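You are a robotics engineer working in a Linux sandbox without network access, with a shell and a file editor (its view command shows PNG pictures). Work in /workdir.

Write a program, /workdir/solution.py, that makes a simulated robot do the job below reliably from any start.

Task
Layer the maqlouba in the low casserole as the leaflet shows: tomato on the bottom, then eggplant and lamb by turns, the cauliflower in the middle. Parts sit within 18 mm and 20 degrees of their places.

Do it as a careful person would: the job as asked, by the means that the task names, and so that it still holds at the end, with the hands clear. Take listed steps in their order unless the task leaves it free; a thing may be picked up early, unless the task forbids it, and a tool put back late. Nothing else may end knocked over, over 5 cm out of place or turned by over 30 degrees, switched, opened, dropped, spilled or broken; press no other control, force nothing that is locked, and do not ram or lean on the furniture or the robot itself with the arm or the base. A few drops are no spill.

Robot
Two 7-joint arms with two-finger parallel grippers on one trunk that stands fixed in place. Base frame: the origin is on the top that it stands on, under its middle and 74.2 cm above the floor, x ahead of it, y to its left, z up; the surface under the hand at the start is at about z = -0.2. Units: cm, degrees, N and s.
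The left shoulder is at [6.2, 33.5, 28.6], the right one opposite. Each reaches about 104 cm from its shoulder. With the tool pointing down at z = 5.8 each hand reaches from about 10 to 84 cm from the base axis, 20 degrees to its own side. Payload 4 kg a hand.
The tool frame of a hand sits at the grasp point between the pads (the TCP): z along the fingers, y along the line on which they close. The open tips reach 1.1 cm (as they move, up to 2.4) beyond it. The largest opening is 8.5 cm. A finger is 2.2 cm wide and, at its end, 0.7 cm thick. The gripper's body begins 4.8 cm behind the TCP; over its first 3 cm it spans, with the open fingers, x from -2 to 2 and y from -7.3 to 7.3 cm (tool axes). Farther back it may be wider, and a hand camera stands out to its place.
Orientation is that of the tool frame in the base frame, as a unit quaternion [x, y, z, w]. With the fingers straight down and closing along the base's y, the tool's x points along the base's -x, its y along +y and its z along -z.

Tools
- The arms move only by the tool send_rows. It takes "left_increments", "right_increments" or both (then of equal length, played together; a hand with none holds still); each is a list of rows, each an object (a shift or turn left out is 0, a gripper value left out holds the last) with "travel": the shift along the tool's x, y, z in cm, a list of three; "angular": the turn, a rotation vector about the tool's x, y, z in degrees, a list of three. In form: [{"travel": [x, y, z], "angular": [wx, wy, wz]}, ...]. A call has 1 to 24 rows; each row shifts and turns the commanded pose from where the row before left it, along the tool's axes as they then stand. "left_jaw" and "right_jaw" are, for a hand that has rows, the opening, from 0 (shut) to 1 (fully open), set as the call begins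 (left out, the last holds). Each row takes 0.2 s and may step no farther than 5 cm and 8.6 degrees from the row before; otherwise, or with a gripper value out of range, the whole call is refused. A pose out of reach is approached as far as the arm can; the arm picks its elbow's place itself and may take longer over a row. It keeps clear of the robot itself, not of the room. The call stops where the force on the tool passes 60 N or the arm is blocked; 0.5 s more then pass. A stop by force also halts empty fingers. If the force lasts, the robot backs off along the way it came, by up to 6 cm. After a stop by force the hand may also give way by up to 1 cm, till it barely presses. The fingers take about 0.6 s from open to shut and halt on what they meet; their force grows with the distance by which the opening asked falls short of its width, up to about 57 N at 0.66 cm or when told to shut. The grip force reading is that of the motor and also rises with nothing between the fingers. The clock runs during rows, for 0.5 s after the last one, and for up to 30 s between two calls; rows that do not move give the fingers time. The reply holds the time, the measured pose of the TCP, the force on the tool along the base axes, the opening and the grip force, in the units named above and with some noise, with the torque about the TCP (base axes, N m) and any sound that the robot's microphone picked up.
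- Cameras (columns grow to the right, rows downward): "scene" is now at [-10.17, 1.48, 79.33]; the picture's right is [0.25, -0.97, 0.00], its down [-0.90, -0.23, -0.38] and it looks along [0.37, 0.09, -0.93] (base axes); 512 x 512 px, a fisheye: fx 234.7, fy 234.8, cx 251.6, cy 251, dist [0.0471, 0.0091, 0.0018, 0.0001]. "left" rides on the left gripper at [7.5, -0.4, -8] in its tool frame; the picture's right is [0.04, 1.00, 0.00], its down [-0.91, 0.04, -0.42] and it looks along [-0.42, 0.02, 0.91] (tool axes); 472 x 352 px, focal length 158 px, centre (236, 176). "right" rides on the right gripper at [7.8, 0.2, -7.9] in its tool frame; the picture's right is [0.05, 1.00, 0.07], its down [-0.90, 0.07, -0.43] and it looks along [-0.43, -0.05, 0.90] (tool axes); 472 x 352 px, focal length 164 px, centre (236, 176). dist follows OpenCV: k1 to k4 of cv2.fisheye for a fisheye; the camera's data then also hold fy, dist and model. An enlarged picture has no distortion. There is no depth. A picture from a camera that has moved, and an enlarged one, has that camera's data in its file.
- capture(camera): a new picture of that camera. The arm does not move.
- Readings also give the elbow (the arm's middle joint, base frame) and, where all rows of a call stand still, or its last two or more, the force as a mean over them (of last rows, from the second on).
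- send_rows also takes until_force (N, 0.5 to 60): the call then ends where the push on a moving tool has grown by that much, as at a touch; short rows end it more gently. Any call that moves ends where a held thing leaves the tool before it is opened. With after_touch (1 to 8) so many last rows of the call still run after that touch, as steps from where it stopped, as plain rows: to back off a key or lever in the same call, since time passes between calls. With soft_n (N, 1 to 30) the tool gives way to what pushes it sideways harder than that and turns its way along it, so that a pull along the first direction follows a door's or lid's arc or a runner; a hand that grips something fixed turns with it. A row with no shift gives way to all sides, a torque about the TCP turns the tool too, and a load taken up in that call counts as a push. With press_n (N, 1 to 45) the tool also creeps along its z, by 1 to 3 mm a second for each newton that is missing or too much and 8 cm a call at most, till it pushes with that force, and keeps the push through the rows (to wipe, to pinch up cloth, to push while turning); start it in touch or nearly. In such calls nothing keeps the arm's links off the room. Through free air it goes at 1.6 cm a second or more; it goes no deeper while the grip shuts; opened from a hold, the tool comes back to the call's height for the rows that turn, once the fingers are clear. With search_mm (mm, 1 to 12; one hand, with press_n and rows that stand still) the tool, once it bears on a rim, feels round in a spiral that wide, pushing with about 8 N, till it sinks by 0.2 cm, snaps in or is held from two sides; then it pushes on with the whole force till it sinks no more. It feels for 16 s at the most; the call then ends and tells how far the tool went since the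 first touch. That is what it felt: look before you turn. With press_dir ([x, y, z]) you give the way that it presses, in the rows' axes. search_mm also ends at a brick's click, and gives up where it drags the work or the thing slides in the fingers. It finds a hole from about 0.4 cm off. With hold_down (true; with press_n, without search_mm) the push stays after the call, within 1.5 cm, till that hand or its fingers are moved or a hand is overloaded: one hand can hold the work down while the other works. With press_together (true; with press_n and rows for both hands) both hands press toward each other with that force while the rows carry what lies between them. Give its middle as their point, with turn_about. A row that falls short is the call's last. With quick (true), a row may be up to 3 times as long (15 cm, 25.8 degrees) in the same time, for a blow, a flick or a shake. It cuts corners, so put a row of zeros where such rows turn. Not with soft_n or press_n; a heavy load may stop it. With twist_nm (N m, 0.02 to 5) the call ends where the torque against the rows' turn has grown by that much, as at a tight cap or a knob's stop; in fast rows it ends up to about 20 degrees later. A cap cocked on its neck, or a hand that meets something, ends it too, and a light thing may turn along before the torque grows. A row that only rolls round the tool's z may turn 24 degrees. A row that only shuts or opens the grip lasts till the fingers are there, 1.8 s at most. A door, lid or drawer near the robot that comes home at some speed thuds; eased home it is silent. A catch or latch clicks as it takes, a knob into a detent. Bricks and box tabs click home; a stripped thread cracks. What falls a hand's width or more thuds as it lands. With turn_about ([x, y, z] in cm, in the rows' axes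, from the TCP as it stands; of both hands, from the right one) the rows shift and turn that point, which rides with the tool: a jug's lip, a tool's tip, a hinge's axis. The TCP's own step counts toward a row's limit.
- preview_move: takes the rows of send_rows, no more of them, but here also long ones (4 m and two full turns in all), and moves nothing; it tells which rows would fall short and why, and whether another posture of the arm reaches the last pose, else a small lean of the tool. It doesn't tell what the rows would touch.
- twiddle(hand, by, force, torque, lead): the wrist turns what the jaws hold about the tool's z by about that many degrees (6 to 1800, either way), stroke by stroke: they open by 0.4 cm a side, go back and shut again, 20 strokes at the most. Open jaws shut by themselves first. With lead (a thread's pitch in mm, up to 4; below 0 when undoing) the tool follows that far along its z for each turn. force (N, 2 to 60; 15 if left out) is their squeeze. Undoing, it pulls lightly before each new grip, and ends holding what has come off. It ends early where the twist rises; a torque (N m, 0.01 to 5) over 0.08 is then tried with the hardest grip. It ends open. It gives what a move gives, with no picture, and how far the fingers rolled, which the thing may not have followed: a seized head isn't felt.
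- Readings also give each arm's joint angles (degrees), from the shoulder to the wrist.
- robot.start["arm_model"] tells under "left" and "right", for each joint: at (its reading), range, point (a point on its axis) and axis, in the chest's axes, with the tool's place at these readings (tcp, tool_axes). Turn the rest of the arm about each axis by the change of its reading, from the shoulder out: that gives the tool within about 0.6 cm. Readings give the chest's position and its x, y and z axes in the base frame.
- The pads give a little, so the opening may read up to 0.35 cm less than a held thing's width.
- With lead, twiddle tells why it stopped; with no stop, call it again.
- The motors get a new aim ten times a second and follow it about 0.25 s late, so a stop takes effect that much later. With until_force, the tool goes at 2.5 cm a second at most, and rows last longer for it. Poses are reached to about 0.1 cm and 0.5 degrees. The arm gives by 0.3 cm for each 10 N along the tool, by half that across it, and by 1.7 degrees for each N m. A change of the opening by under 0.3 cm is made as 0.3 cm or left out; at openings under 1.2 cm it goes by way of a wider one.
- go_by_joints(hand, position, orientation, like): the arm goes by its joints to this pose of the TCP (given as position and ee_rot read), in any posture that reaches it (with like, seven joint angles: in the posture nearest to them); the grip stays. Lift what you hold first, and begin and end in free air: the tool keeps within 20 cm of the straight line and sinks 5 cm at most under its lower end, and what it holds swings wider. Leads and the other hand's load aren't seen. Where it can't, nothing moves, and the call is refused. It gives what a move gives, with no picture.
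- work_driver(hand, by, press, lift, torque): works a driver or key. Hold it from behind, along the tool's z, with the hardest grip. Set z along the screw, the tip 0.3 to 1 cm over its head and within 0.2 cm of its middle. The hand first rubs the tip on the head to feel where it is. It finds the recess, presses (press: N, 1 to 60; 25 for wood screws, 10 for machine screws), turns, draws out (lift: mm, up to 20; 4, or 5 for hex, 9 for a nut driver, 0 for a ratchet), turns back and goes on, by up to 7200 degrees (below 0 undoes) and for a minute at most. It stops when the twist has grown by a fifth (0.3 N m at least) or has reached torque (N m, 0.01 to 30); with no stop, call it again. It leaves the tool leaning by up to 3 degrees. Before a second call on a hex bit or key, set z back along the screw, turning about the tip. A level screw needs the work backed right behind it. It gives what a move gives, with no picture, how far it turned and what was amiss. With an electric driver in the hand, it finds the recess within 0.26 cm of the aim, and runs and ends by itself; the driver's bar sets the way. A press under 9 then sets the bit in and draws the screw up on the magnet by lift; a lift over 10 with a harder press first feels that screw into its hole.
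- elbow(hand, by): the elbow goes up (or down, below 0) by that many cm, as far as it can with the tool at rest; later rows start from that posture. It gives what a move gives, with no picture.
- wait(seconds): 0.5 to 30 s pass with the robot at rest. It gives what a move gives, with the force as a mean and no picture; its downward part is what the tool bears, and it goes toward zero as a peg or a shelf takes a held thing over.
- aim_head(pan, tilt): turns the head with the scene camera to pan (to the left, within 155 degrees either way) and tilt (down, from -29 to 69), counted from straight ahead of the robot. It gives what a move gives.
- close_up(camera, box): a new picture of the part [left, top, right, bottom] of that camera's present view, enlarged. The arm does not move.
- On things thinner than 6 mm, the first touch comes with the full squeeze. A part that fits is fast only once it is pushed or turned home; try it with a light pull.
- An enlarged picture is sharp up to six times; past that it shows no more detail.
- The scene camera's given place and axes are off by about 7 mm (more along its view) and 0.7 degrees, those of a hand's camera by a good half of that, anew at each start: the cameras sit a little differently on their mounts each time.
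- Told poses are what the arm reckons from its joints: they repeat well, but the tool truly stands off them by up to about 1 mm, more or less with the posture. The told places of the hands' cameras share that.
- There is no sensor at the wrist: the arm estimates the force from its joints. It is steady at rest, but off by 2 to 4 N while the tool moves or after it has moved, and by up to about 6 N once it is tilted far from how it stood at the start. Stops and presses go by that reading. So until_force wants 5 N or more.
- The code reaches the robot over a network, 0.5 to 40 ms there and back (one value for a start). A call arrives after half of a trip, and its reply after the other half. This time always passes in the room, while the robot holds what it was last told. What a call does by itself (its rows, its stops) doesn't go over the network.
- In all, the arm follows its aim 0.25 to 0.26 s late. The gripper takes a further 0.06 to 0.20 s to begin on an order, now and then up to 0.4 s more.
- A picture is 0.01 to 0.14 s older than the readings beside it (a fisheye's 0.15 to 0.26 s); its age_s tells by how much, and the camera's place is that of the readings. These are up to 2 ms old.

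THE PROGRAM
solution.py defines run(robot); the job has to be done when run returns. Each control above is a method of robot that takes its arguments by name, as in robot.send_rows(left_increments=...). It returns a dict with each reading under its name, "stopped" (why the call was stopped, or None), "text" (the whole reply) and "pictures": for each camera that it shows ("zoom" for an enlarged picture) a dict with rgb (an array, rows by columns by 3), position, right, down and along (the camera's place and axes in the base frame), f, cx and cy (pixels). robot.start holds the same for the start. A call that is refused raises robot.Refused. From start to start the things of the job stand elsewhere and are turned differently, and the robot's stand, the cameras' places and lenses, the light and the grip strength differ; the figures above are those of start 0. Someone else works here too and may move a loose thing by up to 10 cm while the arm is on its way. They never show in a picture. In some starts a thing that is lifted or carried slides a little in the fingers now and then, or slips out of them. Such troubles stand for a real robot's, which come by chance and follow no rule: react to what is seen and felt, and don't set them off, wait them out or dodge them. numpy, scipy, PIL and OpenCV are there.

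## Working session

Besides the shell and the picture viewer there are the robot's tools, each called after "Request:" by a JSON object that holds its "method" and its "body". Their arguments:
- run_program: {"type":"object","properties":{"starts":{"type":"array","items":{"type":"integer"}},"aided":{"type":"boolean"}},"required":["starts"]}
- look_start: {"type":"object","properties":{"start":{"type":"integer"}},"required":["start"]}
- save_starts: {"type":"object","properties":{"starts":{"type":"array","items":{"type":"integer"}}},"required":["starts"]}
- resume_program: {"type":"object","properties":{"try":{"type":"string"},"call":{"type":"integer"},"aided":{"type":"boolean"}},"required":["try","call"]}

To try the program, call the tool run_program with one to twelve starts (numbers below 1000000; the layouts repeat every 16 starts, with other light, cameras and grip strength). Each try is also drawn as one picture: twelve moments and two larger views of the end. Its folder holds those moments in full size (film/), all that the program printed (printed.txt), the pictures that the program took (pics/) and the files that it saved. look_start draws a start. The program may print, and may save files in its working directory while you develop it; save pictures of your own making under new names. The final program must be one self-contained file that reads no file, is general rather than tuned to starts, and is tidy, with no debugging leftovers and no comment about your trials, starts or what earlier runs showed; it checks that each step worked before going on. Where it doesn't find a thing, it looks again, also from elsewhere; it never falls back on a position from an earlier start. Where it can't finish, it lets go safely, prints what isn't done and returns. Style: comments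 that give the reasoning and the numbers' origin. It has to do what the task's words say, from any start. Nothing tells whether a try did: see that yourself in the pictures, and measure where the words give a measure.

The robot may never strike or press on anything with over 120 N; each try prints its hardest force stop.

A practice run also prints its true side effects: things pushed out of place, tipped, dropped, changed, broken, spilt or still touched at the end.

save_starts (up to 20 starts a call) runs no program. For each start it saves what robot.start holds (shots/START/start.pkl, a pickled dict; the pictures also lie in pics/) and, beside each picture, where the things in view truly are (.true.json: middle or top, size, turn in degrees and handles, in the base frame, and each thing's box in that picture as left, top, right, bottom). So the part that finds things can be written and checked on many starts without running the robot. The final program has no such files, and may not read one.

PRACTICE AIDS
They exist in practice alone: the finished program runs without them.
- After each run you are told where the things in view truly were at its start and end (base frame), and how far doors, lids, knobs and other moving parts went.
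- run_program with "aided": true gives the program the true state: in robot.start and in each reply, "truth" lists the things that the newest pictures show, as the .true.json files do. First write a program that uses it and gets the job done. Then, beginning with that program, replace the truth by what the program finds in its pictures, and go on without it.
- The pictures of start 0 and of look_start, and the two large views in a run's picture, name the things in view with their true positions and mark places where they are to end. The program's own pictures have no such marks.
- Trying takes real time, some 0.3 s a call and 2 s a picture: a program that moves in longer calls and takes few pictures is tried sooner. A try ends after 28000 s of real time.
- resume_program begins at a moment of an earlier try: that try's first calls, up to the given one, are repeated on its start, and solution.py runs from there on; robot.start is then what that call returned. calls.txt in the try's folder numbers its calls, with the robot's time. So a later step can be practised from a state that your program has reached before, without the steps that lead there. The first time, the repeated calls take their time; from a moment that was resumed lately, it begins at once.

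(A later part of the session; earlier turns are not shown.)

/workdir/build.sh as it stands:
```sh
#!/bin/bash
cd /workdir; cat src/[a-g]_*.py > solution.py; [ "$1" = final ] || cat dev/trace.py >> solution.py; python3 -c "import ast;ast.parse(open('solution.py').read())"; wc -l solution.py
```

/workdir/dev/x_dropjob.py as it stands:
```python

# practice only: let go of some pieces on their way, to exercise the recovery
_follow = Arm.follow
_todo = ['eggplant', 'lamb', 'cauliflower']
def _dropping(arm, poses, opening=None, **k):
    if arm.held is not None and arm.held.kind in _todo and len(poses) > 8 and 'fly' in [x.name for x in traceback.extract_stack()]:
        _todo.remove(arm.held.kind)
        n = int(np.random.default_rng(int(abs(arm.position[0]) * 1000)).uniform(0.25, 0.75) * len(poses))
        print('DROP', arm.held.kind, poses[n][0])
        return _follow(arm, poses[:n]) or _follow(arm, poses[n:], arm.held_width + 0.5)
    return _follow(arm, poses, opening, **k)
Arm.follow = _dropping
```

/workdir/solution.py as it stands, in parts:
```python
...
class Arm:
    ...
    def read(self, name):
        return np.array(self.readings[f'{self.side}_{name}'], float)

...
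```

```bash
cd /workdir; cat src/d_see.py src/e_pieces.py
```

```text
# --------------------------------------------------------------------------------------------
# Seeing: things are found by laying their outlines on the edges in pictures
# --------------------------------------------------------------------------------------------
RIM_SEEN = 0.25     # the rim's support is about 0.6 in full view; other things reach 0.15


def tones(rgb):
    """Log brightness and the log ratios red/green and green/blue. Shade and exposure shift only
    the first; the added 12 keeps the grain of dark parts small."""
    red, green, blue = np.moveaxis(np.log(rgb.astype(np.float32) + 12), -1, 0)
    return np.stack([(red + green + blue) / 3, red - green, green - blue], axis=-1)


def edge_field(rgb, blur, faint=0.12):
    """Edges as complex numbers whose angle is twice that of the edge's normal. Their size is 1/2
    for a step in tone of `faint` and at most 1, so a whole faint outline beats part of a strong
    one, and grain averages out. Colour counts double, since shadows hardly change it."""
    image = cv2.GaussianBlur(tones(rgb) * np.float32([1, 2, 2]), (0, 0), blur)
    down, right = np.gradient(image, axis=(0, 1))
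    steps = ((right + 1j * down) * 2.5 * np.hypot(blur, 1)) ** 2
    peak = ndimage.maximum_filter(np.abs(steps).sum(axis=-1), 2 * int(blur + 1) + 1)
    return (steps.sum(axis=-1) / (peak + faint ** 2)).astype(np.complex64)


def fine_pattern(edges):
    """A view's details of 0.1 to 0.5 cm, such as seeds, at one contrast in glare and shade."""
    def blur(image, length):
        return cv2.GaussianBlur(image, (0, 0), length * edges.pixels_per_cm)

    brightness = tones(edges.view.rgb)[..., 0]
    details = blur(brightness, 0.06) - blur(brightness, 0.2)
    return details / np.sqrt(blur(details ** 2, 0.4) + 1e-5)


class Edges:
    """The edges in a view, smoothed by `blur` (in cm at the distance of `point`)."""

    def __init__(self, view, point, blur):
        self.view = view
        self.pixels_per_cm = view.focal / norm(point - view.position)
        self.field = edge_field(view.rgb, max(blur * self.pixels_per_cm, 0.7))
        self.field[[0, -1]] = self.field[:, [0, -1]] = 0

    def project(self, line):
        """The middles and normals of the stretches of a line, in the picture."""
        pixels = self.view.project(line)
        return ((pixels[..., 1:, :] + pixels[..., :-1, :]) / 2,
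                unit(np.diff(pixels, axis=-2))[..., ::-1] * [1, -1])

    def strength(self, pixels, normals, order=0):
        found = ndimage.map_coordinates(self.field, [pixels[..., 1], pixels[..., 0]], order=order)
        return (found * (normals[..., 0] - 1j * normals[..., 1]) ** 2).real

    def support(self, lines):
        """From about 0 to 1: how well each of many lines lies on edges."""
        return self.strength(*self.project(lines)).mean(axis=-1)

    def snap(self, line, reach):
        """For each stretch of a line: the best edge within `reach`, its normal and strength."""
        pixels, normals = self.project(line)
        shares = np.linspace(-1, 1, 41)
        across = pixels[:, None] + shares[:, None] * normals[:, None] * reach * self.pixels_per_cm
        strength = self.strength(across, normals[:, None], order=1)
        # Nearer edges are preferred; the mean over the peak places the edge between pixels.
        best = np.argmax(strength * (1 - 0.4 * shares ** 2), axis=1)
        peak = np.maximum(strength[np.arange(len(best)), best], 0)
        close = np.abs(shares - shares[best, None]) * reach * self.pixels_per_cm < 2
        weights = close * (np.maximum(strength - 0.6 * peak[:, None], 0) + 1e-9)
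        found = np.einsum('ij,ijk->ik', weights, across) / weights.sum(axis=1)[:, None]
        return found, normals, peak


def softened(misfit):
    """Squared, this grows only with the logarithm beyond 1, so that stray edges count little."""
    return np.sign(misfit) * np.sqrt(np.log1p(misfit ** 2))


def find_rim(view, pot, span, scale_span):
    """The casserole within `span` of a guess, at the guess's height, and how well it matches.
    First the rim is sought as one blurred ring, then by its outer and inner edge."""
    for blur, step, widths in ((0.3, 0.5, (0.5,)), (0.05, 0.1, (0, 1))):
        edges = Edges(view, pot.rim, blur)
        x, y, growth = grid(around(span, step), around(span, step),
                            around(scale_span, step / RIM_RADIUS))
        rims, scales = pot.rim + np.column_stack([x, y, 0 * x]), pot.scale + growth
        support = np.mean([edges.support(circle(rims, scales * (RIM_RADIUS - share * RIM_WIDTH)))
                           for share in widths], axis=0)
        pot = replace(pot, rim=rims[np.argmax(support)], scale=scales[np.argmax(support)])
        span, scale_span = 0.8, min(scale_span, 0.05)
    return pot, support.max()


def stands_still(view, pot):
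    """Whether the part of the rim that a view from close by shows is where it was."""
    edges = Edges(view, pot.rim, 0.05)
    x, y = grid(around(1.5, 0.15), around(1.5, 0.15))
    rims = pot.rim + np.column_stack([x, y, 0 * x])
    support = np.mean([edges.support(circle(rims, pot.scale * radius, 90))
                       for radius in (RIM_RADIUS, RIM_RADIUS - RIM_WIDTH)], axis=0)
    return support.max() > RIM_SEEN / 2 and norm(rims[np.argmax(support)] - pot.rim) < 0.5


def find_far_handle(views, pot, roughly):
    """The bearing of the handle that lies within 90 degrees of `roughly`."""
    # Each handle is a U of 0.8 cm wire, 1 cm under the rim; these are its outer and inner edge.
    shapes = [polyline(np.array([(12.8, half, -1), (far - 1, half, -1), (far, half - 1, -1),
                                 (far, 0, -1), (far, 1 - half, -1), (far - 1, -half, -1),
                                 (12.8, -half, -1)]), 4) * [side, side, 1]
              for far, half in ((HANDLE_REACH, HANDLE_HALF_WIDTH),
                                (HANDLE_REACH - 0.8, HANDLE_HALF_WIDTH - 0.8)) for side in (1, -1)]
    bearings = roughly + around(90, 0.25)
    lines = pot.rim + pot.scale * np.einsum('bij,skj->bski', turn_about(UP, bearings), shapes)
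    support = sum(Edges(view, pot.rim, 0.08).support(lines).mean(axis=1) for view in views)
    return bearings[np.argmax(ndimage.gaussian_filter1d(support, 2))]


def find_leaflet(view, pot):
    """The leaflet, which stands somewhere behind the casserole, and how well it matches."""
    corners = np.array([(-0.5, 0), (-0.5, 1), (0.5, 1), (0.5, 0), (-0.5, 0)])
    sheet = Leaflet(np.zeros(3), 0.0).on_sheet(
        *polyline(corners * [LEAFLET_WIDTH, LEAFLET_LENGTH], 10).T)
    backward, back, left = grid(around(70, 2), np.arange(12, 28, 0.6), around(12, 0.6))
    axes = turn_about(UP, backward)
    feet = [*pot.rim[:2], pot.table] + back[:, None] * axes[..., 0] + left[:, None] * axes[..., 1]
    support = Edges(view, pot.rim, 0.4).support(feet[:, None] + sheet @ np.swapaxes(axes, 1, 2))
    return Leaflet(feet[np.argmax(support)], backward[np.argmax(support)]), support.max()


def fit_rim(views, pot, height_doubt, camera_doubt):
    """Fit the rim, and with it the error of the camera's mounting, to views from one hand.

    The doubts say by how much the rim's height and the mounting (cm and degrees) may be off.
    """
    marks = []
    for view in views:
        seen, support = find_rim(view, pot, 12, 0.08)
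        if support < RIM_SEEN:
            raise Setback("the casserole's rim isn't seen")
        edges = Edges(view, seen.rim, 0.04)
        for radius in (RIM_RADIUS, RIM_RADIUS - RIM_WIDTH):
            pixels, _, strength = edges.snap(circle(seen.rim, seen.scale * radius, 90), 0.25)
            marks.append((view, radius, pixels, strength))

    def misfit(values):
        error, rim, scale = values[:6], values[6:9], values[9]
        parts = [error / camera_doubt, [(rim[2] - pot.rim[2]) / height_doubt]]
        for view, radius, pixels, strength in marks:
            hits = view.corrected(error).on_level(pixels, rim[2])
            parts.append(softened((norm(hits - rim) - scale * radius) / 0.05) * strength)
        return np.concatenate(parts)

    fit = least_squares(misfit, [*np.zeros(6), *seen.rim, pot.scale])
    # Edges lie about 0.03 cm from a good fit, which is a misfit of 0.4.
    if np.median(np.abs(fit.fun[7:]).reshape(len(views), -1), axis=1).max() > 0.95:
        raise Setback("the views of the casserole don't agree")
    error, pot = fit.x[:6], replace(pot, rim=fit.x[6:9], scale=fit.x[9])
    pot.far_handle = find_far_handle([view.corrected(error) for view in views], pot, pot.far_handle)
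    return pot, error


# The tones of each kind, as means and spreads over many lights and cameras. After the usual tone
# come a deep one for shade and a pale one for glare, where a kind needs them.
LOOKS = {'tomato': (((4.50, 0.77, 0.20), (0.25, 0.13, 0.18)),
                    ((4.10, 0.80, 0.75), (0.25, 0.12, 0.28)),
                    ((5.10, 0.35, -0.10), (0.20, 0.11, 0.08))),
         'eggplant': (((4.82, 0.16, 0.52), (0.20, 0.08, 0.11)),
                      ((4.40, 0.18, 0.90), (0.25, 0.10, 0.18))),
         'lamb': (((4.55, 0.24, 0.17), (0.20, 0.08, 0.10)),
                  ((4.75, 0.06, 0.00), (0.16, 0.07, 0.08))),
         'cauliflower': (((5.28, -0.03, 0.09), (0.20, 0.07, 0.08)),
                         ((4.70, 0.03, 0.18), (0.20, 0.05, 0.06)))}
UNLIKE = 4.5        # a tone this many spreads from a kind's mean isn't of that kind
SURE_SPOT = 0.31    # food is 0.33 to 0.75 enclosed by edges; board corners reach 0.28
SAME_FACE = 0.55    # two views of a face agree by 0.6 to 0.98, unrelated patches by up to 0.45
# The least support for a fitted outline: some 60 % of what each kind usually has.
FITS = {'tomato': 0.42, 'eggplant': 0.42, 'lamb': 0.30, 'cauliflower': 0.27}
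FIRM = (0.1, 0.1, 0.1)      # doubts that keep a fit from turning a piece


def unlikeness(kind, tone):
    return min(norm((tone - mean) / spread) for mean, spread in LOOKS[kind])


def tone_at(point, views):
    """The tone round a point, from the view that glare has bleached least."""
    patch = circle(point, np.linspace(0.5, 1.7, 5))
    found = [np.median(tones(view.sample(view.rgb, patch)), axis=(0, 1)) for view in views]
    return max(found, key=lambda tone: tone[1] + tone[2])


def spot(view, centre, span, scale):
    """Pieces, with rough places, that seem to lie on the level of `centre` within `span` of it.

    The picture is redrawn as seen from above. A piece is what has an edge on every side, 1.8 to
    3.4 cm from its middle; the square root makes a missing side count heavily.
    """
    cell = 0.15
    x, y = np.meshgrid(around(span, cell / 2), around(span, cell / 2))
    points = centre + np.stack([x, y, 0 * x], axis=-1)
    rgb, points = cv2.pyrDown(view.sample(view.rgb, points)), points[::2, ::2]
    edges = edge_field(rgb, 1.0) * view.shows(points)
    sides = []
    for dx, dy, _ in heading(np.arange(0.0, 360, 15)):
        facing = 2 * (edges * complex(dx, -dy) ** 2).real - np.abs(edges)
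        facing = cv2.GaussianBlur(np.maximum(facing, 0), (0, 0), 0.8)
        out = [np.roll(facing, (-round(cells * dy), -round(cells * dx)), (0, 1))
               for cells in np.arange(1.8, 3.4, cell) / cell]
        sides.append([np.max(out[first:first + 5], axis=0) for first in (0, 2, 4, 6)])
    enclosed = np.max(np.mean(np.sqrt(np.array(sides) + 0.01), axis=0) ** 2, axis=0)
    enclosed = cv2.GaussianBlur(enclosed, (0, 0), 1.0)
    peaks = (enclosed == ndimage.maximum_filter(enclosed, int(5 / cell))) & (enclosed > 0.2)
    pieces = []
    for point, score in zip(points[peaks], enclosed[peaks]):
        tone = tone_at(point, [view])
        kind = min(LOOKS, key=lambda each: unlikeness(each, tone))
        # A very clear outline counts even where glare has taken its colour.
        if view.shows(circle(point, 2.5)).all() and (unlikeness(kind, tone) < UNLIKE
                                                     or score > 0.45):
            pieces.append(Piece(kind, scale, point, score=float(score), tone=tone))
    return pieces


def best_seen(pieces, count):
    return sorted(pieces, key=lambda piece: -piece.score)[:count]


def same_spot(a, b):
    """Whether two middles are too near each other to be those of two pieces."""
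    return level_distance(a, b) < min(SIZES['lamb'])


def distinct(pieces):
    """Of pieces that would overlap, the best seen one."""
    kept = []
    for piece in sorted(pieces, key=lambda each: (not each.measured, -each.score)):
        if not any(same_spot(piece.centre, other.centre) for other in kept):
            kept.append(piece)
    return kept


@lru_cache
def surface(kind):
    """Points whose hull is a piece at scale 1."""
    if kind != 'lamb':
        return SIZES[kind] * np.vstack([circle(height * UP, radius, 48) for height, radius
                                        in SLICE_PROFILES.get(kind, FLORET_PROFILE)])
    direction, rise = grid(np.arange(0.0, 360, 30), np.radians(np.arange(-75, 90, 30)))
    ball = heading(direction) * np.cos(rise)[:, None] + UP * np.sin(rise)[:, None]
    return np.vstack([centre + LAMB_BALL_RADIUS * ball for centre in LAMB_BALLS])


def outlines(piece, view):
    """The lines, from a piece's middle, along which it shows edges: its silhouette and a slice's
    nearer rim."""
    points = piece.scale * surface(piece.kind) @ piece.axes.T
    pixels = view.project(piece.centre + points).astype(np.float32)
    hull = cv2.convexHull(pixels, returnPoints=False).ravel()
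    hull = np.append(hull, hull[0])
    along = np.cumsum([0, *norm(np.diff(pixels[hull], axis=0))])
    lines = [np.column_stack([np.interp(np.linspace(0, along[-1], 37), along, column)
                              for column in points[hull].T])]
    if piece.kind in SLICE_PROFILES:
        height, radius = SLICE_PROFILES[piece.kind][-1]
        side = np.sign(piece.axes[:, 2] @ (view.position - piece.centre))
        lines.append(circle(side * height * UP, radius) * piece.size @ piece.axes.T)
    return np.array(lines)


def same_pattern(pair, middle, axes, half, slack, radius=np.inf):
    """How well two views agree on the pattern of a square patch, flat or on a ball, that may lie
    up to `slack` off in one of them; also the patch's middle by that match, and its axes."""
    cell = 0.04
    margin = round(slack / cell)
    x, y = np.meshgrid(around(half + slack, cell), around(half + slack, cell))
    patch = middle + np.stack([x, y, -(x ** 2 + y ** 2) / (2 * radius)], axis=-1) @ axes.T
    first, second = (view.sample(pattern, patch) for view, pattern in pair)
    _, agreement, _, where = cv2.minMaxLoc(cv2.matchTemplate(
        second, first[margin:-margin, margin:-margin], cv2.TM_CCORR_NORMED))
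    seen = middle, middle + axes[:, :2] @ (np.array(where) - margin) * cell
    cameras = np.array([view.position for view, _ in pair])
    return agreement, crossing(cameras, seen - cameras), axes


class Gauge:
    """Measures pieces near a point by fitting their outlines to one or more close views."""

    def __init__(self, views, point):
        self.views = views
        self.blurred = [Edges(view, point, 0.15) for view in views]
        self.sharp = [Edges(view, point, 0.05) for view in views]

    @staticmethod
    def support(piece, all_edges, shifts):
        centres = (piece.centre + shifts)[..., None, None, :]
        return np.mean([edges.support(centres + outlines(piece, edges.view)).mean(axis=-1)
                        for edges in all_edges], axis=0)

    def slide(self, piece, spans):
        """The piece at the best of some places within `spans` along the three axes."""
        shifts = np.column_stack(grid(*map(around, spans, (0.3, 0.3, 0.6))))
        support = self.support(piece, self.blurred, shifts)
        return replace(piece, centre=piece.centre + shifts[np.argmax(support)], score=support.max())

    def refine(self, piece, shift_doubt=(2, 2, 2), turn_doubt=(15, 15, 15)):
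        """Pull a piece's outlines onto the nearest edges. The doubts say how readily it shifts
        along and turns about each axis. The floret is too lumpy for sharp edges, and too round
        to show a turn."""
        lumpy = piece.kind == 'cauliflower'
        all_edges = self.blurred if lumpy else self.sharp
        doubt = np.array([*shift_doubt, *(FIRM if lumpy else turn_doubt)])
        moved = np.zeros(6)

        def misfit(change):
            axes = turn(change[3:])
            parts = [(moved + change) / doubt]
            for edges, line, found, normals, strength in marks:
                pixels = edges.project(piece.centre + change[:3] + line @ axes.T)[0]
                gaps = dot(pixels - found, normals) / edges.pixels_per_cm
                parts.append(softened(2 * gaps / reach) * strength)
            return np.concatenate(parts)

        for reach in (0.5, 0.35, 0.25, 0.15):
            marks = [(edges, line, *edges.snap(piece.centre + line, reach))
                     for edges in all_edges for line in outlines(piece, edges.view)]
            step = least_squares(misfit, np.zeros(6), x_scale=doubt, max_nfev=4).x
            moved += step
            piece = replace(piece, centre=piece.centre + step[:3], axes=turn(step[3:]) @ piece.axes)
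        return replace(piece, score=self.support(piece, all_edges, 0.0), measured=True,
                       tone=tone_at(piece.centre, self.views))

    def pairs(self):
        return combinations([(edges.view, fine_pattern(edges)) for edges in self.sharp], 2)

    def face(self, piece):
        """A slice at the height and tilt at which two views show the same pattern on its face,
        with their agreement as its score. This gives the tilt to a degree, which the outline
        doesn't, since a slice's dark side merges with its shadow."""
        found = []
        for pair in self.pairs():
            top, axes = piece.centre + piece.size[2] / 2 * piece.axes[:, 2], piece.axes
            for span, step in ((30, 10), (8, 4), (2, 1)):
                agreement, top, axes = max((same_pattern(pair, top, tilt @ axes, 1.56, 1.04)
                                            for tilt in tilts(span, step)), key=itemgetter(0))
            found.append(replace(piece, centre=top - piece.size[2] / 2 * axes[:, 2], axes=axes,
                                 score=agreement))
        return max(found, key=lambda each: each.score)

    def cut_face(self, floret):
        """The floret turned over, if it shows its cut face. Its outline is much the same either
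        way, but two views then agree better on a flat patch than on a round one, and that patch
        is evenly lit."""
        # The ball's middle, and its distances from the cut and from the round side.
        ball, cut, radius = floret.centre - 0.4 * UP, 1.27, 2.07
        for pair in self.pairs():
            sights = np.array([view.position - ball for view, _ in pair])
            flat, middle, axes = max(
                (same_pattern(pair, ball + cut * axes[:, 2], axes, 0.9, 0.3)
                 for axes in tilts(70, 7) if angle_between(sights, axes[:, 2]).max() < 70),
                key=itemgetter(0))
            curved = max(same_pattern(pair, middle + 0.1 * axes[:, 2], tilt @ axes, 0.9, 0.3,
                                      radius)[0] for tilt in tilts(14, 7))
            patch = middle + circle(0 * UP, np.linspace(0.3, 1.0, 8)) @ axes.T
            # Brightness varies by 5 % over the cut, and by 10 to 20 % over the buds.
            uneven = np.mean([tones(view.sample(view.rgb, patch))[..., 0].std()
                              for view, _ in pair])
            if (flat > max(curved + 0.03, 0.7) and uneven < 0.075
                    and abs(norm(middle - ball) - cut) < 0.35):
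                tip = swing(UP, -axes[:, 2])
                axes = turn(tip) @ turn_about(UP, bearing(tip))     # its x axis is the hinge
                return self.refine(replace(
                    floret, centre=middle + floret.size[2] / 2 * axes[:, 2], axes=axes))
        return floret

    def starts(self, guess, rotations, count):
        """The best rough poses near a guess, of one for each rotation."""
        return best_seen([self.slide(replace(guess, axes=axes), (1.2, 1.2, 1.8))
                          for axes in rotations], count)

    def fit(self, guess, surprise=0.05):
        """The best pose near a guess. Rare ways of lying have to fit better by the margin
        `surprise`, since they would otherwise win by chance."""
        if guess.kind in SLICE_PROFILES:
            return self.fit_slice(guess)
        return (self.fit_chunk if guess.kind == 'lamb' else self.fit_floret)(guess, surprise)

    def fit_slice(self, guess):
        flat, = self.starts(guess, [np.eye(3)], 1)
        faced = self.face(flat)
        if faced.score < SAME_FACE or faced.tilt > 30:
            # Either glare hides its pattern, or it leans steeply on something.
            steep = [each for each in map(self.face, self.starts(guess, tilts(75, 15), 4))
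                     if each.score > SAME_FACE]
            return best_seen([self.refine(each, turn_doubt=FIRM) for each in (flat, *steep)], 1)[0]
        # The outline only shifts it within the plane of its face.
        found, normal = faced, faced.axes[:, 2]
        for _ in range(2):
            found = self.refine(found, (2, 2, 0.01), FIRM)
            found.centre += (faced.centre - found.centre) @ normal / normal[2] * UP
        return found

    def fit_floret(self, guess, surprise):
        """A floret on its side shows by the flat in its outlines, if there are three or more."""
        floret = self.cut_face(self.refine(*self.starts(guess, [np.eye(3)], 1)))
        if floret.tilt > 90 or len(self.views) < 3:
            return floret
        hinge, tilt = grid(np.arange(0.0, 360, 20), (60, 80, 100, 120))
        tipped = self.refine(*self.starts(
            floret, turn_about(UP, hinge) @ turn_about(heading(0.0), tilt), 1))
        return tipped if tipped.score > floret.score + surprise else floret

    def fit_chunk(self, guess, surprise):
        """A chunk may lie on any face, or lean."""
        spins = turn_about(UP, bearing(guess.axes[:, 0]) + np.arange(0, 360, 20))
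        fits = []
        for tip in LAMB_RESTS:
            margin = surprise * any(tip)
            for start in self.starts(guess, spins @ turn(tip), 3):
                resting = self.refine(start, turn_doubt=(0.3, 0.3, 15))
                leaning = self.refine(resting)
                # Nothing here is thin enough to lean it by under 9 degrees.
                fits += [(resting, margin)] + [(leaning, margin + 0.04)] * int(leaning.tilt > 9)
        if guess.fallen:        # it may be wedged in at any angle
            starts = self.starts(guess, Rotation.random(600, random_state=0).as_matrix(), 25)
            fits += [(self.refine(self.refine(start)), surprise + 0.04) for start in starts]
        return max(fits, key=lambda fit: (convincing(fit[0]), fit[0].score - fit[1]))[0]

    def identify(self, guess):
        """The piece that lies near a guess, or None. Its tone proposes, its outline decides."""
        tone = tone_at(guess.centre, self.views)
        limit = min(UNLIKE + 1, *(unlikeness(kind, tone) + 2.5 for kind in LOOKS))
        fits = [self.fit(replace(guess, kind=kind)) for kind in LOOKS
                if unlikeness(kind, tone) < limit]
        return max(filter(convincing, fits), default=None,
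                   key=lambda fit: fit.score - 0.06 * unlikeness(fit.kind, fit.tone))

    def ledge(self, piece, height):
        """The way from a piece to a straight edge beside it at the given height, or None."""
        direction, distance = grid(np.arange(0.0, 360, 4), np.arange(1.0, 5.6, 0.15))
        ways = distance[:, None] * heading(direction)
        lines = ((at_height(piece.centre, height) + ways)[:, None]
                 + around(5, 0.5)[:, None] * heading(direction + 90)[:, None])
        support = np.mean([edges.support(lines) for edges in self.blurred], axis=0)
        return ways[np.argmax(support)] if support.max() > 0.35 else None


def convincing(piece):
    return piece.score > FITS[piece.kind] and unlikeness(piece.kind, piece.tone) < UNLIKE


def find_in_hand(view, held, squash):
    """The pose of a held piece in one view, all in the tool frame. It can only have slid or swung
    between the pads, and is taken to have done so only if that fits clearly better."""
    # The grip narrows the piece to the share `squash` and makes it bulge; the view is stretched
    # to undo that.
    stretch = squash ** np.array([-0.4, 1, -0.4])
    gauge = Gauge([replace(view, position=held.centre + (view.position - held.centre) / stretch,
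                           axes=stretch[:, None] * view.axes)], held.centre)
    # The floret's outline is too vague to tell its distance from the camera.
    depth = 0.05 if held.kind == 'cauliflower' else 0.6
    starts = [(held, 0.0)]
    for angle in around(0 if held.kind == 'cauliflower' else 24, 8):
        swung = replace(held, axes=turn([0, angle, 0]) @ held.axes)
        starts.append((gauge.slide(swung, (1.5, 0, depth)), 0.08 + abs(angle) / 100))
    fits = [(gauge.refine(start, (1, 0.1, depth / 4), (0.3, 3, 0.3)), margin)
            for start, margin in starts]
    return max(fits, key=lambda fit: fit[0].score - fit[1])[0]


def recognise(expected, views, pot):
    """Find the pieces that should be in the casserole; return those found and those missing."""
    middle = pot.floor + 2 * UP
    gauge = Gauge(views, middle)
    found, lost, missing = [], [], []
    for piece in expected:
        covered = any(other.measured and lies_on(other, piece) for other in expected)
        seen = gauge.refine(piece, (1, 1, 0.02), (0.1, 0.1, 5)) if piece.measured else piece
        if piece.measured and seen.score > (0.5 if covered else 0.8) * FITS[piece.kind]:
            found.append(seen)
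        else:
            lost.append(piece)
    spots = []
    for piece in sorted(lost, key=lambda each: (each.fallen, each.measured, -each.centre[2])):
        def believable(fit):
            # Just where a piece was laid, a clear outline counts even if glare took its colour.
            as_laid = norm(fit.centre - piece.centre) < 0.6 and fit.score > 1.2 * FITS[fit.kind]
            shows_through = any(
                lies_on(fit, other) and unlikeness(other.kind, fit.tone)
                < unlikeness(fit.kind, fit.tone) - 1 for other in found)
            return ((as_laid or convincing(fit) and not shows_through)
                    and fit.centre[2] - fit.size[2] / 2 > pot.floor[2] - 0.6
                    and all(norm(fit.centre - other.centre) > 1.0 for other in found))

        def fits(starts):
            return list(filter(believable, (
                gauge.fit(replace(piece, centre=start), surprise=0.05 if piece.fallen else 0.12)
                for start in starts)))

        good = fits([piece.centre])
        if piece.fallen or not good:
            spots = spots or [each for view in views for each in spot(view, middle, 13, 1.0)]
            good += fits([each.centre for each in distinct(spots)
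                          if pot.holds(each.centre) and unlikeness(piece.kind, each.tone) < UNLIKE
                          and not any(other.kind == each.kind for other in found
                                      if level_distance(other.centre, each.centre) < 1.2)])
        if good:
            found.append(max(good, key=lambda fit: fit.score))
        elif piece.measured and any(lies_on(other, piece) for other in found):
            found.append(piece)
        else:
            missing.append(piece)
    return found, missing
```

```bash
cd /workdir; cp -r src /tmp/src_044; ./build.sh; cat dev/x_dropjob.py >> solution.py; python -c "import ast;ast.parse(open('solution.py').read())"; wc -l solution.py
```

```text
2090 solution.py
2102 solution.py
```

Request:
{"method": "run_program", "body": {"starts": [103,108,109,111,112], "aided": true}}

```text
start 103: the program ran to its end; ended at 1326 s after 790 calls; force stops 0; side effects: none; picture: runs/044_start103/film.png
truly, at the start (base frame, cm): low casserole middle [30.4, -10.1, 3.5], turned -75.0 degrees; tomato slice middle [18.6, -32.1, 0.6], turned -91.0 degrees; tomato slice middle [15.7, 19.4, 1.1], turned -133.0 degrees; tomato slice middle [4.4, -48.7, -0.2], turned -44.0 degrees; tomato slice middle [26.3, -41.1, 1.0], turned 100.0 degrees; tomato slice middle [28.5, -60.8, -0.2], turned -93.0 degrees; tomato slice middle [54.1, -41.8, -0.2], turned -116.0 degrees; tomato slice middle [42.4, -50.4, 1.0], turned -23.0 degrees; eggplant slice middle [7.0, 21.5, -0.1], turned -42.0 degrees; lamb chunk middle [41.6, 22.6, 0.8], turned 101.0 degrees; eggplant slice middle [43.7, -39.0, 1.2], turned 180.0 degrees; lamb chunk middle [15.3, 9.3, 2.1], turned -49.0 degrees; eggplant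 slice middle [38.9, 10.6, 1.2], turned -19.0 degrees; lamb chunk middle [28.3, 23.5, 2.1], turned -41.0 degrees; cauliflower floret middle [8.8, 6.6, 0.8], turned 52.0 degrees; leaflet middle [58.2, -8.6, 12.4], turned -83.0 degrees
truly, at the end (base frame, cm): low casserole middle [30.4, -10.1, 3.5], turned -75.0 degrees; tomato slice middle [34.9, -5.2, 0.3], turned 178.0 degrees; tomato slice middle [28.4, -3.0, 0.3], turned -176.0 degrees; tomato slice middle [25.1, -15.5, 0.3], turned 155.0 degrees; tomato slice middle [23.3, -7.9, 0.3], turned 98.0 degrees; tomato slice middle [32.2, -17.1, 0.3], turned -93.0 degrees; tomato slice middle [30.5, -10.0, 0.3], turned -103.0 degrees; tomato slice middle [37.1, -11.9, 0.3], turned 22.0 degrees; eggplant slice middle [36.9, -8.3, 1.7], turned -121.0 degrees; lamb chunk middle [37.4, -16.6, 1.8], turned -147.0 degrees; eggplant slice middle [28.5, -17.0, 1.7], turned -88.0 degrees; lamb chunk middle [15.3, 9.3, 2.1], turned -49.0 degrees; eggplant slice middle [25.8, -5.2, 1.7], turned -22.0 degrees; lamb chunk middle [28.3, 23.5, 2.1], turned -41.0 degrees; cauliflower floret middle [8.8, 6.6, 0.8], turned 52.0 degrees; white cutting board middle [33.4, -39.1, -0.2], turned -87.0 degrees

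start 108: the program ran to its end; ended at 1057 s after 640 calls; force stops 0; side effects: none; picture: runs/044_start108/film.png
truly, at the start (base frame, cm): low casserole middle [31.9, 0.2, 3.9], turned -81.0 degrees; tomato slice middle [56.8, -27.5, 0.4], turned 54.0 degrees; tomato slice middle [31.7, -47.3, 0.4], turned 164.0 degrees; tomato slice middle [23.2, -37.1, 1.6], turned -104.0 degrees; tomato slice middle [28.2, 17.1, 1.6], turned -148.0 degrees; tomato slice middle [43.0, -41.4, 1.6], turned -85.0 degrees; tomato slice middle [40.3, -25.1, 1.6], turned -72.0 degrees; tomato slice middle [21.6, -29.1, 1.3], turned 15.0 degrees; eggplant slice middle [55.2, 29.6, 0.5], turned -168.0 degrees; lamb chunk middle [24.6, 37.1, 1.3], turned 1.0 degrees; eggplant slice middle [35.0, 26.3, 1.8], turned 150.0 degrees; lamb chunk middle [13.1, 14.5, 1.3], turned -159.0 degrees; eggplant slice middle [33.7, -19.3, 1.8], turned 103.0 degrees; lamb chunk middle [26.3, 29.7, 2.6], turned 142.0 degrees; cauliflower floret middle [15.3, 32.8, 1.4], turned -118.0 degrees; leaflet middle [60.2, 2.8, 13.0], turned -83.0 degrees
truly, at the end (base frame, cm): low casserole middle [31.9, 0.2, 3.9], turned -81.0 degrees; tomato slice middle [38.3, -2.3, 0.9], turned 78.0 degrees; tomato slice middle [33.0, -6.6, 0.9], turned -157.0 degrees; tomato slice middle [25.5, 2.7, 0.9], turned 174.0 degrees; tomato slice middle [29.3, 8.2, 0.9], turned -178.0 degrees; tomato slice middle [31.9, 0.0, 1.6], turned 157.0 degrees; tomato slice middle [28.1, -2.1, 0.9], turned -72.0 degrees; tomato slice middle [38.3, 4.3, 0.9], turned 178.0 degrees; eggplant slice middle [28.3, 17.3, 1.8], turned -145.0 degrees; lamb chunk middle [24.6, 37.1, 1.3], turned 1.0 degrees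; eggplant slice middle [35.0, 26.3, 1.8], turned 150.0 degrees; lamb chunk middle [13.1, 14.5, 1.3], turned -159.0 degrees; eggplant slice middle [33.7, -19.3, 1.8], turned 103.0 degrees; lamb chunk middle [26.3, 29.7, 2.6], turned 142.0 degrees; cauliflower floret middle [15.3, 32.8, 1.4], turned -118.0 degrees; white cutting board middle [35.3, -29.1, 0.4], turned -93.0 degrees

start 109: the program ran to its end; ended at 2199 s after 1172 calls; force stops 0; side effects: none; picture: runs/044_start109/film.png
truly, at the start (base frame, cm): low casserole middle [32.3, -15.1, 3.1], turned -79.0 degrees; tomato slice middle [23.1, -41.7, 1.0], turned -76.0 degrees; tomato slice middle [32.1, -42.2, 1.0], turned 34.0 degrees; tomato slice middle [10.1, -23.1, -0.3], turned 2.0 degrees; tomato slice middle [40.9, -39.9, 1.0], turned -85.0 degrees; tomato slice middle [33.2, -52.6, 1.0], turned 8.0 degrees; eggplant slice middle [16.3, 11.9, -0.1], turned 157.0 degrees; lamb chunk middle [35.9, 1.7, 1.9], turned 107.0 degrees; eggplant slice middle [27.3, 15.3, 1.1], turned -37.0 degrees; lamb chunk middle [26.6, 4.6, 1.9], turned -15.0 degrees; eggplant slice middle [38.7, 22.6, -0.1], turned -83.0 degrees; lamb chunk middle [11.3, -5.6, 0.7], turned 88.0 degrees; cauliflower floret middle [48.4, 14.0, 0.7], turned -129.0 degrees; leaflet middle [60.2, -15.4, 12.4], turned -92.0 degrees; white cutting board middle [32.6, -48.6, -0.2], turned -92.0 degrees; small serving board middle [32.6, 8.0, -0.2], turned -92.0 degrees
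truly, at the end (base frame, cm): low casserole middle [32.3, -15.1, 3.1], turned -79.0 degrees; tomato slice middle [31.1, -8.7, 0.2], turned -124.0 degrees; tomato slice middle [38.8, -17.4, 0.2], turned -27.0 degrees; tomato slice middle [27.1, -19.6, 0.2], turned 13.0 degrees; tomato slice middle [26.2, -13.0, 0.2], turned 46.0 degrees; tomato slice middle [37.2, -10.8, 0.2], turned -45.0 degrees; tomato slice middle [32.3, -15.1, 0.2], turned -88.0 degrees; tomato slice middle [33.6, -21.6, 0.2], turned 34.0 degrees; eggplant slice middle [30.1, -21.3, 1.5], turned -146.0 degrees; lamb chunk middle [34.0, -9.7, 2.3], turned 162.0 degrees; eggplant slice middle [28.1, -10.4, 1.5], turned -25.0 degrees; lamb chunk middle [36.2, -19.4, 2.3], turned -139.0 degrees; eggplant slice middle [38.2, -13.9, 1.5], turned -154.0 degrees; lamb chunk middle [26.6, -16.2, 2.3], turned 101.0 degrees; cauliflower floret middle [32.2, -15.0, 2.4], turned -131.0 degrees; white cutting board middle [32.6, -48.6, -0.2], turned -92.0 degrees

start 111: the program ran to its end; ended at 1639 s after 895 calls; force stops 0; side effects: none; picture: runs/044_start111/film.png
truly, at the start (base frame, cm): low casserole middle [32.9, 0.8, 3.9], turned -80.0 degrees; tomato slice middle [25.5, -28.1, 1.6], turned -148.0 degrees; tomato slice middle [16.4, -33.8, 0.4], turned -95.0 degrees; tomato slice middle [29.0, 32.9, 1.6], turned -58.0 degrees; tomato slice middle [6.4, -14.4, 0.4], turned 129.0 degrees; tomato slice middle [36.4, -47.0, 0.4], turned -93.0 degrees; tomato slice middle [22.4, 29.9, 1.6], turned 57.0 degrees; tomato slice middle [45.2, -34.5, 1.6], turned 9.0 degrees; eggplant slice middle [35.9, -22.8, 1.7], turned -104.0 degrees; lamb chunk middle [30.7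, 21.7, 2.6], turned 4.0 degrees; eggplant slice middle [39.1, 21.0, 1.7], turned 55.0 degrees; lamb chunk middle [46.9, 20.2, 2.6], turned -152.0 degrees; eggplant slice middle [45.6, -25.1, 1.7], turned -124.0 degrees; lamb chunk middle [15.9, 18.4, 1.3], turned 70.0 degrees; cauliflower floret middle [51.2, 33.1, 1.4], turned -71.0 degrees; small serving board middle [34.3, 26.7, 0.4], turned -78.0 degrees
truly, at the end (base frame, cm): low casserole middle [32.9, 0.8, 3.9], turned -80.0 degrees; tomato slice middle [27.7, -3.8, 0.9], turned -137.0 degrees; tomato slice middle [39.8, -1.5, 0.9], turned 63.0 degrees; tomato slice middle [30.6, 7.7, 0.9], turned -57.0 degrees; tomato slice middle [26.2, 3.3, 0.9], turned 93.0 degrees; tomato slice middle [34.1, -5.8, 0.9], turned -98.0 degrees; tomato slice middle [39.6, 5.0, 0.9], turned -63.0 degrees; tomato slice middle [32.9, 0.9, 0.9], turned 3.0 degrees; eggplant slice middle [28.4, 5.6, 2.3], turned -78.0 degrees; lamb chunk middle [35.0, 6.3, 2.6], turned -15.0 degrees; eggplant slice middle [30.8, -5.1, 2.3], turned 19.0 degrees; lamb chunk middle [26.9, -0.3, 3.1], turned 103.0 degrees; eggplant slice middle [39.6, 1.8, 2.3], turned -130.0 degrees; lamb chunk middle [36.8, -3.9, 3.1], turned 37.0 degrees; small serving board middle [34.3, 26.7, 0.4], turned -78.0 degrees; white cutting board middle [35.7, -27.0, 0.4], turned -86.0 degrees

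start 112: the program ran to its end; ended at 1066 s after 626 calls; force stops 0; side effects: none; picture: runs/044_start112/film.png
truly, at the start (base frame, cm): low casserole middle [34.5, -5.5, 4.0], turned -87.0 degrees; tomato slice middle [59.4, -31.8, 0.4], turned -49.0 degrees; tomato slice middle [21.8, -42.0, 1.5], turned 49.0 degrees; tomato slice middle [40.8, -44.1, 1.5], turned -97.0 degrees; tomato slice middle [10.0, 2.0, 0.4], turned -76.0 degrees; tomato slice middle [28.9, -27.7, 1.5], turned 124.0 degrees; tomato slice middle [41.2, -32.0, 1.5], turned 76.0 degrees; tomato slice middle [20.5, -28.2, 1.5], turned -12.0 degrees; eggplant slice middle [16.3, 30.4, 0.5], turned 168.0 degrees; lamb chunk middle [18.8, 15.4, 2.6], turned -10.0 degrees; eggplant slice middle [34.3, 21.8, 1.8], turned -114.0 degrees; lamb chunk middle [24.5, 17.6, 2.6], turned -149.0 degrees; eggplant slice middle [43.8, 31.8, 1.7], turned -156.0 degrees; lamb chunk middle [29.2, 34.1, 1.4], turned -47.0 degrees; cauliflower floret middle [41.8, 14.8, 2.7], turned 30.0 degrees; leaflet middle [61.4, -4.2, 13.0], turned -87.0 degrees
truly, at the end (base frame, cm): low casserole middle [34.5, -5.5, 4.0], turned -87.0 degrees; tomato slice middle [40.9, -8.8, 0.9], turned -137.0 degrees; tomato slice middle [40.6, -1.7, 0.9], turned -144.0 degrees; tomato slice middle [34.5, -5.5, 0.9], turned -95.0 degrees; tomato slice middle [28.2, -2.1, 0.9], turned -134.0 degrees; tomato slice middle [34.1, 1.3, 0.9], turned -53.0 degrees; tomato slice middle [28.7, -9.2, 0.9], turned 85.0 degrees; tomato slice middle [35.0, -12.6, 0.9], turned 96.0 degrees; eggplant slice middle [30.9, 0.0, 2.3], turned 141.0 degrees; lamb chunk middle [37.2, -0.3, 3.1], turned -28.0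 degrees; eggplant slice middle [41.3, -5.4, 2.3], turned -52.0 degrees; lamb chunk middle [37.7, -10.3, 3.1], turned -146.0 degrees; eggplant slice middle [31.6, -11.2, 2.3], turned 165.0 degrees; lamb chunk middle [28.8, -5.6, 3.1], turned -90.0 degrees; cauliflower floret middle [44.5, 11.2, 1.9], turned 13.0 degrees; white cutting board middle [32.0, -38.5, 0.3], turned -91.0 degrees
```

```bash
cd /workdir; for s in 103 108 109 111 112; do echo "== $s"; grep -E "Trying|Not done|DROP|Stopping" runs/044_start$s/printed.txt | cut -c1-150 | uniq -c | head -40; done; cat dev/tl.sh; cat dev/trace.py
```

```text
== 103
== 108
== 109
== 111
== 112
#!/bin/bash
# tl.sh run start pattern n : the log from the pattern on, shortened
awk "/$3/{f=1} f" /workdir/runs/0$1_start$2/log.txt | grep -v "jaws\|  near\|locate_pot False" | sed -E 's/ +/ /g; s/\[ /[/g; s/ \]/]/g; s/ j\[[^]]*\]//; s/ [tel]0\.[0-9]\/[0-9]+ / /g; s/ [tel]0\.[0-9]\/[0-9]+ / /g; s/Trying again: /~/; s/([[ -][0-9]+\.[0-9])[0-9]/\1/g; s/ ledge//; s/ held\[[^]]*\]//; s/ d\[[^]]*\] r\[[^]]*\]//' | cut -c1-140 | head -$4


# ---- development tracing (not part of the final program) ----
import sys, time, pickle, traceback
_run = run
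def run(robot):
    real = sys.stdout
    sys.stdout = open('log.txt', 'w', buffering=1); np.set_printoptions(suppress=True, linewidth=220, precision=2)
    T = {}; REC = []; G = globals()
    def plain(o):
        if isinstance(o, (View, Piece, Pot, Leaflet)): return dict({k: plain(v) for k, v in o.__dict__.items()}, cls=type(o).__name__)
        if isinstance(o, (list, tuple)): return [plain(v) for v in o]
        if isinstance(o, Arm): return o.side
        return o
    truth = []; now = [0]
    for n in ('capture', 'close_up', 'send_rows', 'elbow', 'wait'):
        def mk(f, n=n):
            def g(**k):
                r = f(**k); now[0] = r.get('time', now[0])
                if n in ('capture', 'close_up') and r.get('truth'): truth[:] = r['truth']
                if r.get('stopped') and 'as much as was asked' not in r['stopped']: print('   STOP', r['stopped'][:70], [(r[s + '_gripper_width'], r[s + '_finger_force']) for s in ('left', 'right') if s + '_increments' in k])
                if 'sound' in r['text'].lower(): print('   SOUND', [l for l in r['text'].split('\n') if 'sound' in l.lower()])
                return r
            return g
        setattr(robot, n, mk(getattr(robot, n)))
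    def err(p):
        if p is None: return 'None'
        s = f'{p.kind[:4]} {p.centre} t{p.tilt:.0f} s{p.score:.2f}' + (' ledge' if p.ledge is not None else '')
        c = [t for t in truth if t['name'].startswith(p.kind)]
        if c:
            t = min(c, key=lambda t: norm(p.centre - t['centre'])); s += f" err {p.centre - t['centre']} T{t['tilt']}"
        return s
    def hook(owner, name, after):
        f = owner[name] if isinstance(owner, dict) else getattr(owner, name)
        def g(*a, **k):
            t = time.process_time(); r = f(*a, **k); T[name] = T.get(name, 0) + time.process_time() - t; after(r, *a, **k); return r
        if isinstance(owner, dict): owner[name] = g
        else: setattr(owner, name, g)
    J = []
    hook(Job, '__init__', lambda r, j, *a: J.append(j))
    hook(Job, 'calibrate', lambda r, j, a: print('calibrate', a.side, j.world.pot, a.camera_error))
    hook(Job, 'take_stock', lambda r, j, *a: (REC.append(('stock', plain(a), plain(j.world.pot))), print('stock', j.world.leaflet, np.array(j.world.free), ' '.join(f'{p.kind[0]}({p.centre[0]:.0f},{p.centre[1]:.0f}){p.score*100:.0f}' for p in j.world.outside))))
    last = []
    hook(Gauge, '__init__', lambda r, g, v, p: last.__setitem__(slice(None), list(v)))
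    hook(Job, 'inspect', lambda r, j, a, g: (REC.append(('inspect', plain([last, g, r, j.world.pot]), list(truth))), print(f'{now[0]:.0f}s inspect', a.side, g.kind[:4], g.centre, len(last), '->', err(r))))
    def pg(r, w, a, p):
        print('  grasp', r and f'c{r.cost:.2f} w{r.width:.1f} o{r.opening:.1f} lean{angle_between(r.axes[:, 2], -UP):.0f} dir{bearing(r.axes[:, 1]):.0f} held{r.held.centre} j{np.round(a.posture(r.position, r.axes)[2:])}')
    hook(G, 'plan_grasp', pg)
    hook(G, 'plan_release', lambda r, w, a, h, wd, src=None, lim=0: src is None and print('  release', f'c{r.cost:.2f}', r.position, r.axes is not None and f'lean{angle_between(r.axes[:, 2], -UP):.0f} j{np.round(a.posture(r.position, r.axes)[2:])}'))
    def ih(r, v, h, sq):
        a = [a for a in J[0].arms if a.held is not None][0]
        REC.append(('hand', plain([[v], h, r, a.position, a.axes, sq]), list(truth)))
        print('  hand', r and f'd{r.centre - h.centre} r{turn_vector(r.axes @ h.axes.T).round()}', err(r and r.moved(a.position, a.axes)), f"w{a.opening - a.held_width:.2f} F{float(a.read('finger_force')):.1f}")
    hook(G, 'find_in_hand', ih)
    hook(Gauge, 'refine', lambda r, g, p, *a, **k: a and a[0] == (1, 1, 0.01) and (REC.append(('near', plain([g.views, p, r]), list(truth))), print('  near', r.centre - p.centre, f's{r.score:.2f}')))
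    hook(Arm, 'feel_way_to', lambda r, a, p: r and print('  touched, left', round(r, 2), a.read('wrist_force')))
    hook(Arm, 'squeeze', lambda r, a, o: print(f"  jaws {o:.2f} -> {a.opening:.2f} F{float(a.read('finger_force')):.1f}", a.read('wrist_force')))
    hook(G, 'stands_still', lambda r, v, p: (REC.append(('still', plain([v, p, r]))), r or print('  POT?')))
    hook(Job, 'locate_pot', lambda r, j, a: print('  locate_pot', r, j.world.pot))
    def rc(r, e, v, m):
        REC.append(('review', plain([e, v, m, r, J[0].world.pot]), list(truth)))
        pl = [p for _, p in J[0].world.pot.places()]
        print('  review', len(v), ' '.join(f"{p.kind[0]}{min(norm(p.centre - q.centre) for q in pl if q.kind == p.kind):.1f}/{p.score*100:.0f}" + ('' if any(in_place(p, q) for q in pl) else '!') for p in r[0]), 'MISSING ' * len(r[1]), '|', err(r[0][-1]) if r[0] else '')
    hook(G, 'recognise', rc)
    def dump(why, extra=None):
        w = J[0].world
        if w is None: return
        arms = [dict({k: plain(v) for k, v in a.__dict__.items() if k not in ('robot', 'readings')}, readings={k: v for k, v in a.readings.items() if k not in ('pictures', 'truth')}) for a in w.arms]
        REC.append(('world', why, arms, {k: plain(v) for k, v in w.__dict__.items() if k != 'arms'}, plain(extra), now[0]))
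    def guard(owner, name):
        f = getattr(owner, name)
        def g(*a, **k):
            try: return f(*a, **k)
            except Setback as e:
                if not hasattr(e, 'told'):
                    e.told = 1; dump(name + ': ' + str(e), a[1:])
                    if not isinstance(e, NoPath) or 'look' not in [x.name for x in traceback.extract_stack()]: print('   in', '>'.join(x.name for x in traceback.extract_stack() if x.name not in ('g', 'run', 'work', 'step') and 'solution' in x.filename), name, *(x.side for x in a if isinstance(x, Arm)), len(REC) - 1)
                raise
        setattr(owner, name, g)
    for o, n in ((World, 'route'), (Job, 'fly'), (Job, 'look'), (Job, 'pick'), (Job, 'lay_down')): guard(o, n)
    hook(Arm, 'follow', lambda r, a, p, *_, **k: r == 'the arm fell short' and print('   short', a.side, a.position, p[-1][0], len(p), a.read('joint angles'), [l for l in a.readings['text'].split('\n') if not l.startswith(('left_', 'right_', 'chest', 'head', 'time'))]))
    hook(Arm, 'unwind', lambda r, a: print('  unwound', a.side, a.read('joint angles'), a.readings['stopped'], a.polar()))
    t0 = time.time()
    try:
        _run(robot)
    except Exception:
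        traceback.print_exc(file=sys.stdout); real.write(traceback.format_exc()[-900:])
    print('cpu', {k: round(v) for k, v in T.items() if v > 1}, round(time.process_time()), 'real', round(time.time() - t0))
    pickle.dump(REC, open('rec.pkl', 'wb'))
    sys.stdout = real
```

```bash
cd /workdir; for s in 103 108 109 111 112; do echo "== $s"; grep -E "Trying|Not done|DROP|Stopping|Traceback|Error" runs/044_start$s/log.txt | cut -c1-120 | uniq -c | head -30; done
```

```text
== 103
      1 Trying again: the tomato isn't where it was.
      1 Trying again: stopped in row 4 (right hand): the held thing left the tool; the commanded pose is now the measured one.
      1 Trying again: the tomato isn't in the fingers.
      1 DROP eggplant [ 42.86 -20.6   13.39]
      1 Trying again: the eggplant isn't in the fingers.
      1 Trying again: no more eggplant was in sight.
      1 DROP lamb [ 26.55 -10.12  13.39]
      2 Trying again: the lamb isn't in the fingers.
      1 Trying again: stopped in row 3 (left hand): the held thing left the tool; the commanded pose is now the measured one.
      1 Trying again: the lamb isn't in the fingers.
      1 Trying again: stopped in row 17 (left hand): the held thing left the tool; the commanded pose is now the measured one.
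      1 Trying again: the lamb isn't in the fingers.
      1 Trying again: the lamb isn't where it was.
      7 Trying again: no grasp of the lamb has room.
      3 Not done: step 5 of the leaflet lacks a piece of lamb.
      1 Not done: step 6 of the leaflet lacks a piece of cauliflower.
== 108
      1 Trying again: stopped in row 1 (right hand): the held thing left the tool; the commanded pose is now the measured one.
      1 DROP eggplant [41.63  4.53 33.  ]
      1 Trying again: the eggplant isn't in the fingers.
      2 Trying again: stopped in row 1 (left hand): the held thing left the tool; the commanded pose is now the measured one.
      1 Not done: step 2 of the leaflet lacks a piece of tomato.
      2 Not done: step 3 of the leaflet lacks a piece of tomato.
      3 Not done: step 4 of the leaflet lacks a piece of eggplant.
      3 Not done: step 5 of the leaflet lacks a piece of lamb.
      1 Not done: step 6 of the leaflet lacks a piece of cauliflower.
== 109
      1 Trying again: stopped in row 1 (right hand): the held thing left the tool; the commanded pose is now the measured one.
      1 DROP eggplant [41.01 -6.16 12.78]
      1 Trying again: the eggplant isn't in the fingers.
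      1 Trying again: no more eggplant was in sight.
      1 DROP lamb [30.59 -1.1  12.78]
      1 Trying again: the lamb isn't in the fingers.
      1 DROP cauliflower [39.54 -7.4  12.78]
      1 Trying again: the cauliflower isn't in the fingers.
      1 Trying again: no more cauliflower was in sight.
      1 Trying again: the cauliflower isn't where it was.
      1 Trying again: no more cauliflower was in sight.
      7 Trying again: the cauliflower or the casserole keeps moving.
== 111
      1 DROP eggplant [ 45.7  -17.68  13.75]
      1 Trying again: the eggplant isn't in the fingers.
      1 Trying again: no more eggplant was in sight.
      1 Trying again: the lamb isn't in the fingers.
      1 DROP lamb [34.81  7.14 13.75]
      3 Trying again: the lamb isn't in the fingers.
      1 Trying again: no more lamb was in sight.
      1 Trying again: the lamb isn't in the fingers.
      1 DROP cauliflower [47.15 17.4  16.  ]
== 112
      1 Trying again: the tomato met something on its way down.
      1 DROP eggplant [34.35  9.5  13.82]
      1 Trying again: the eggplant isn't in the fingers.
      2 Trying again: the eggplant isn't where it was.
      1 DROP lamb [28.74 12.71 13.82]
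      1 Trying again: the lamb isn't in the fingers.
      1 DROP cauliflower [40.01  5.51 13.82]
```

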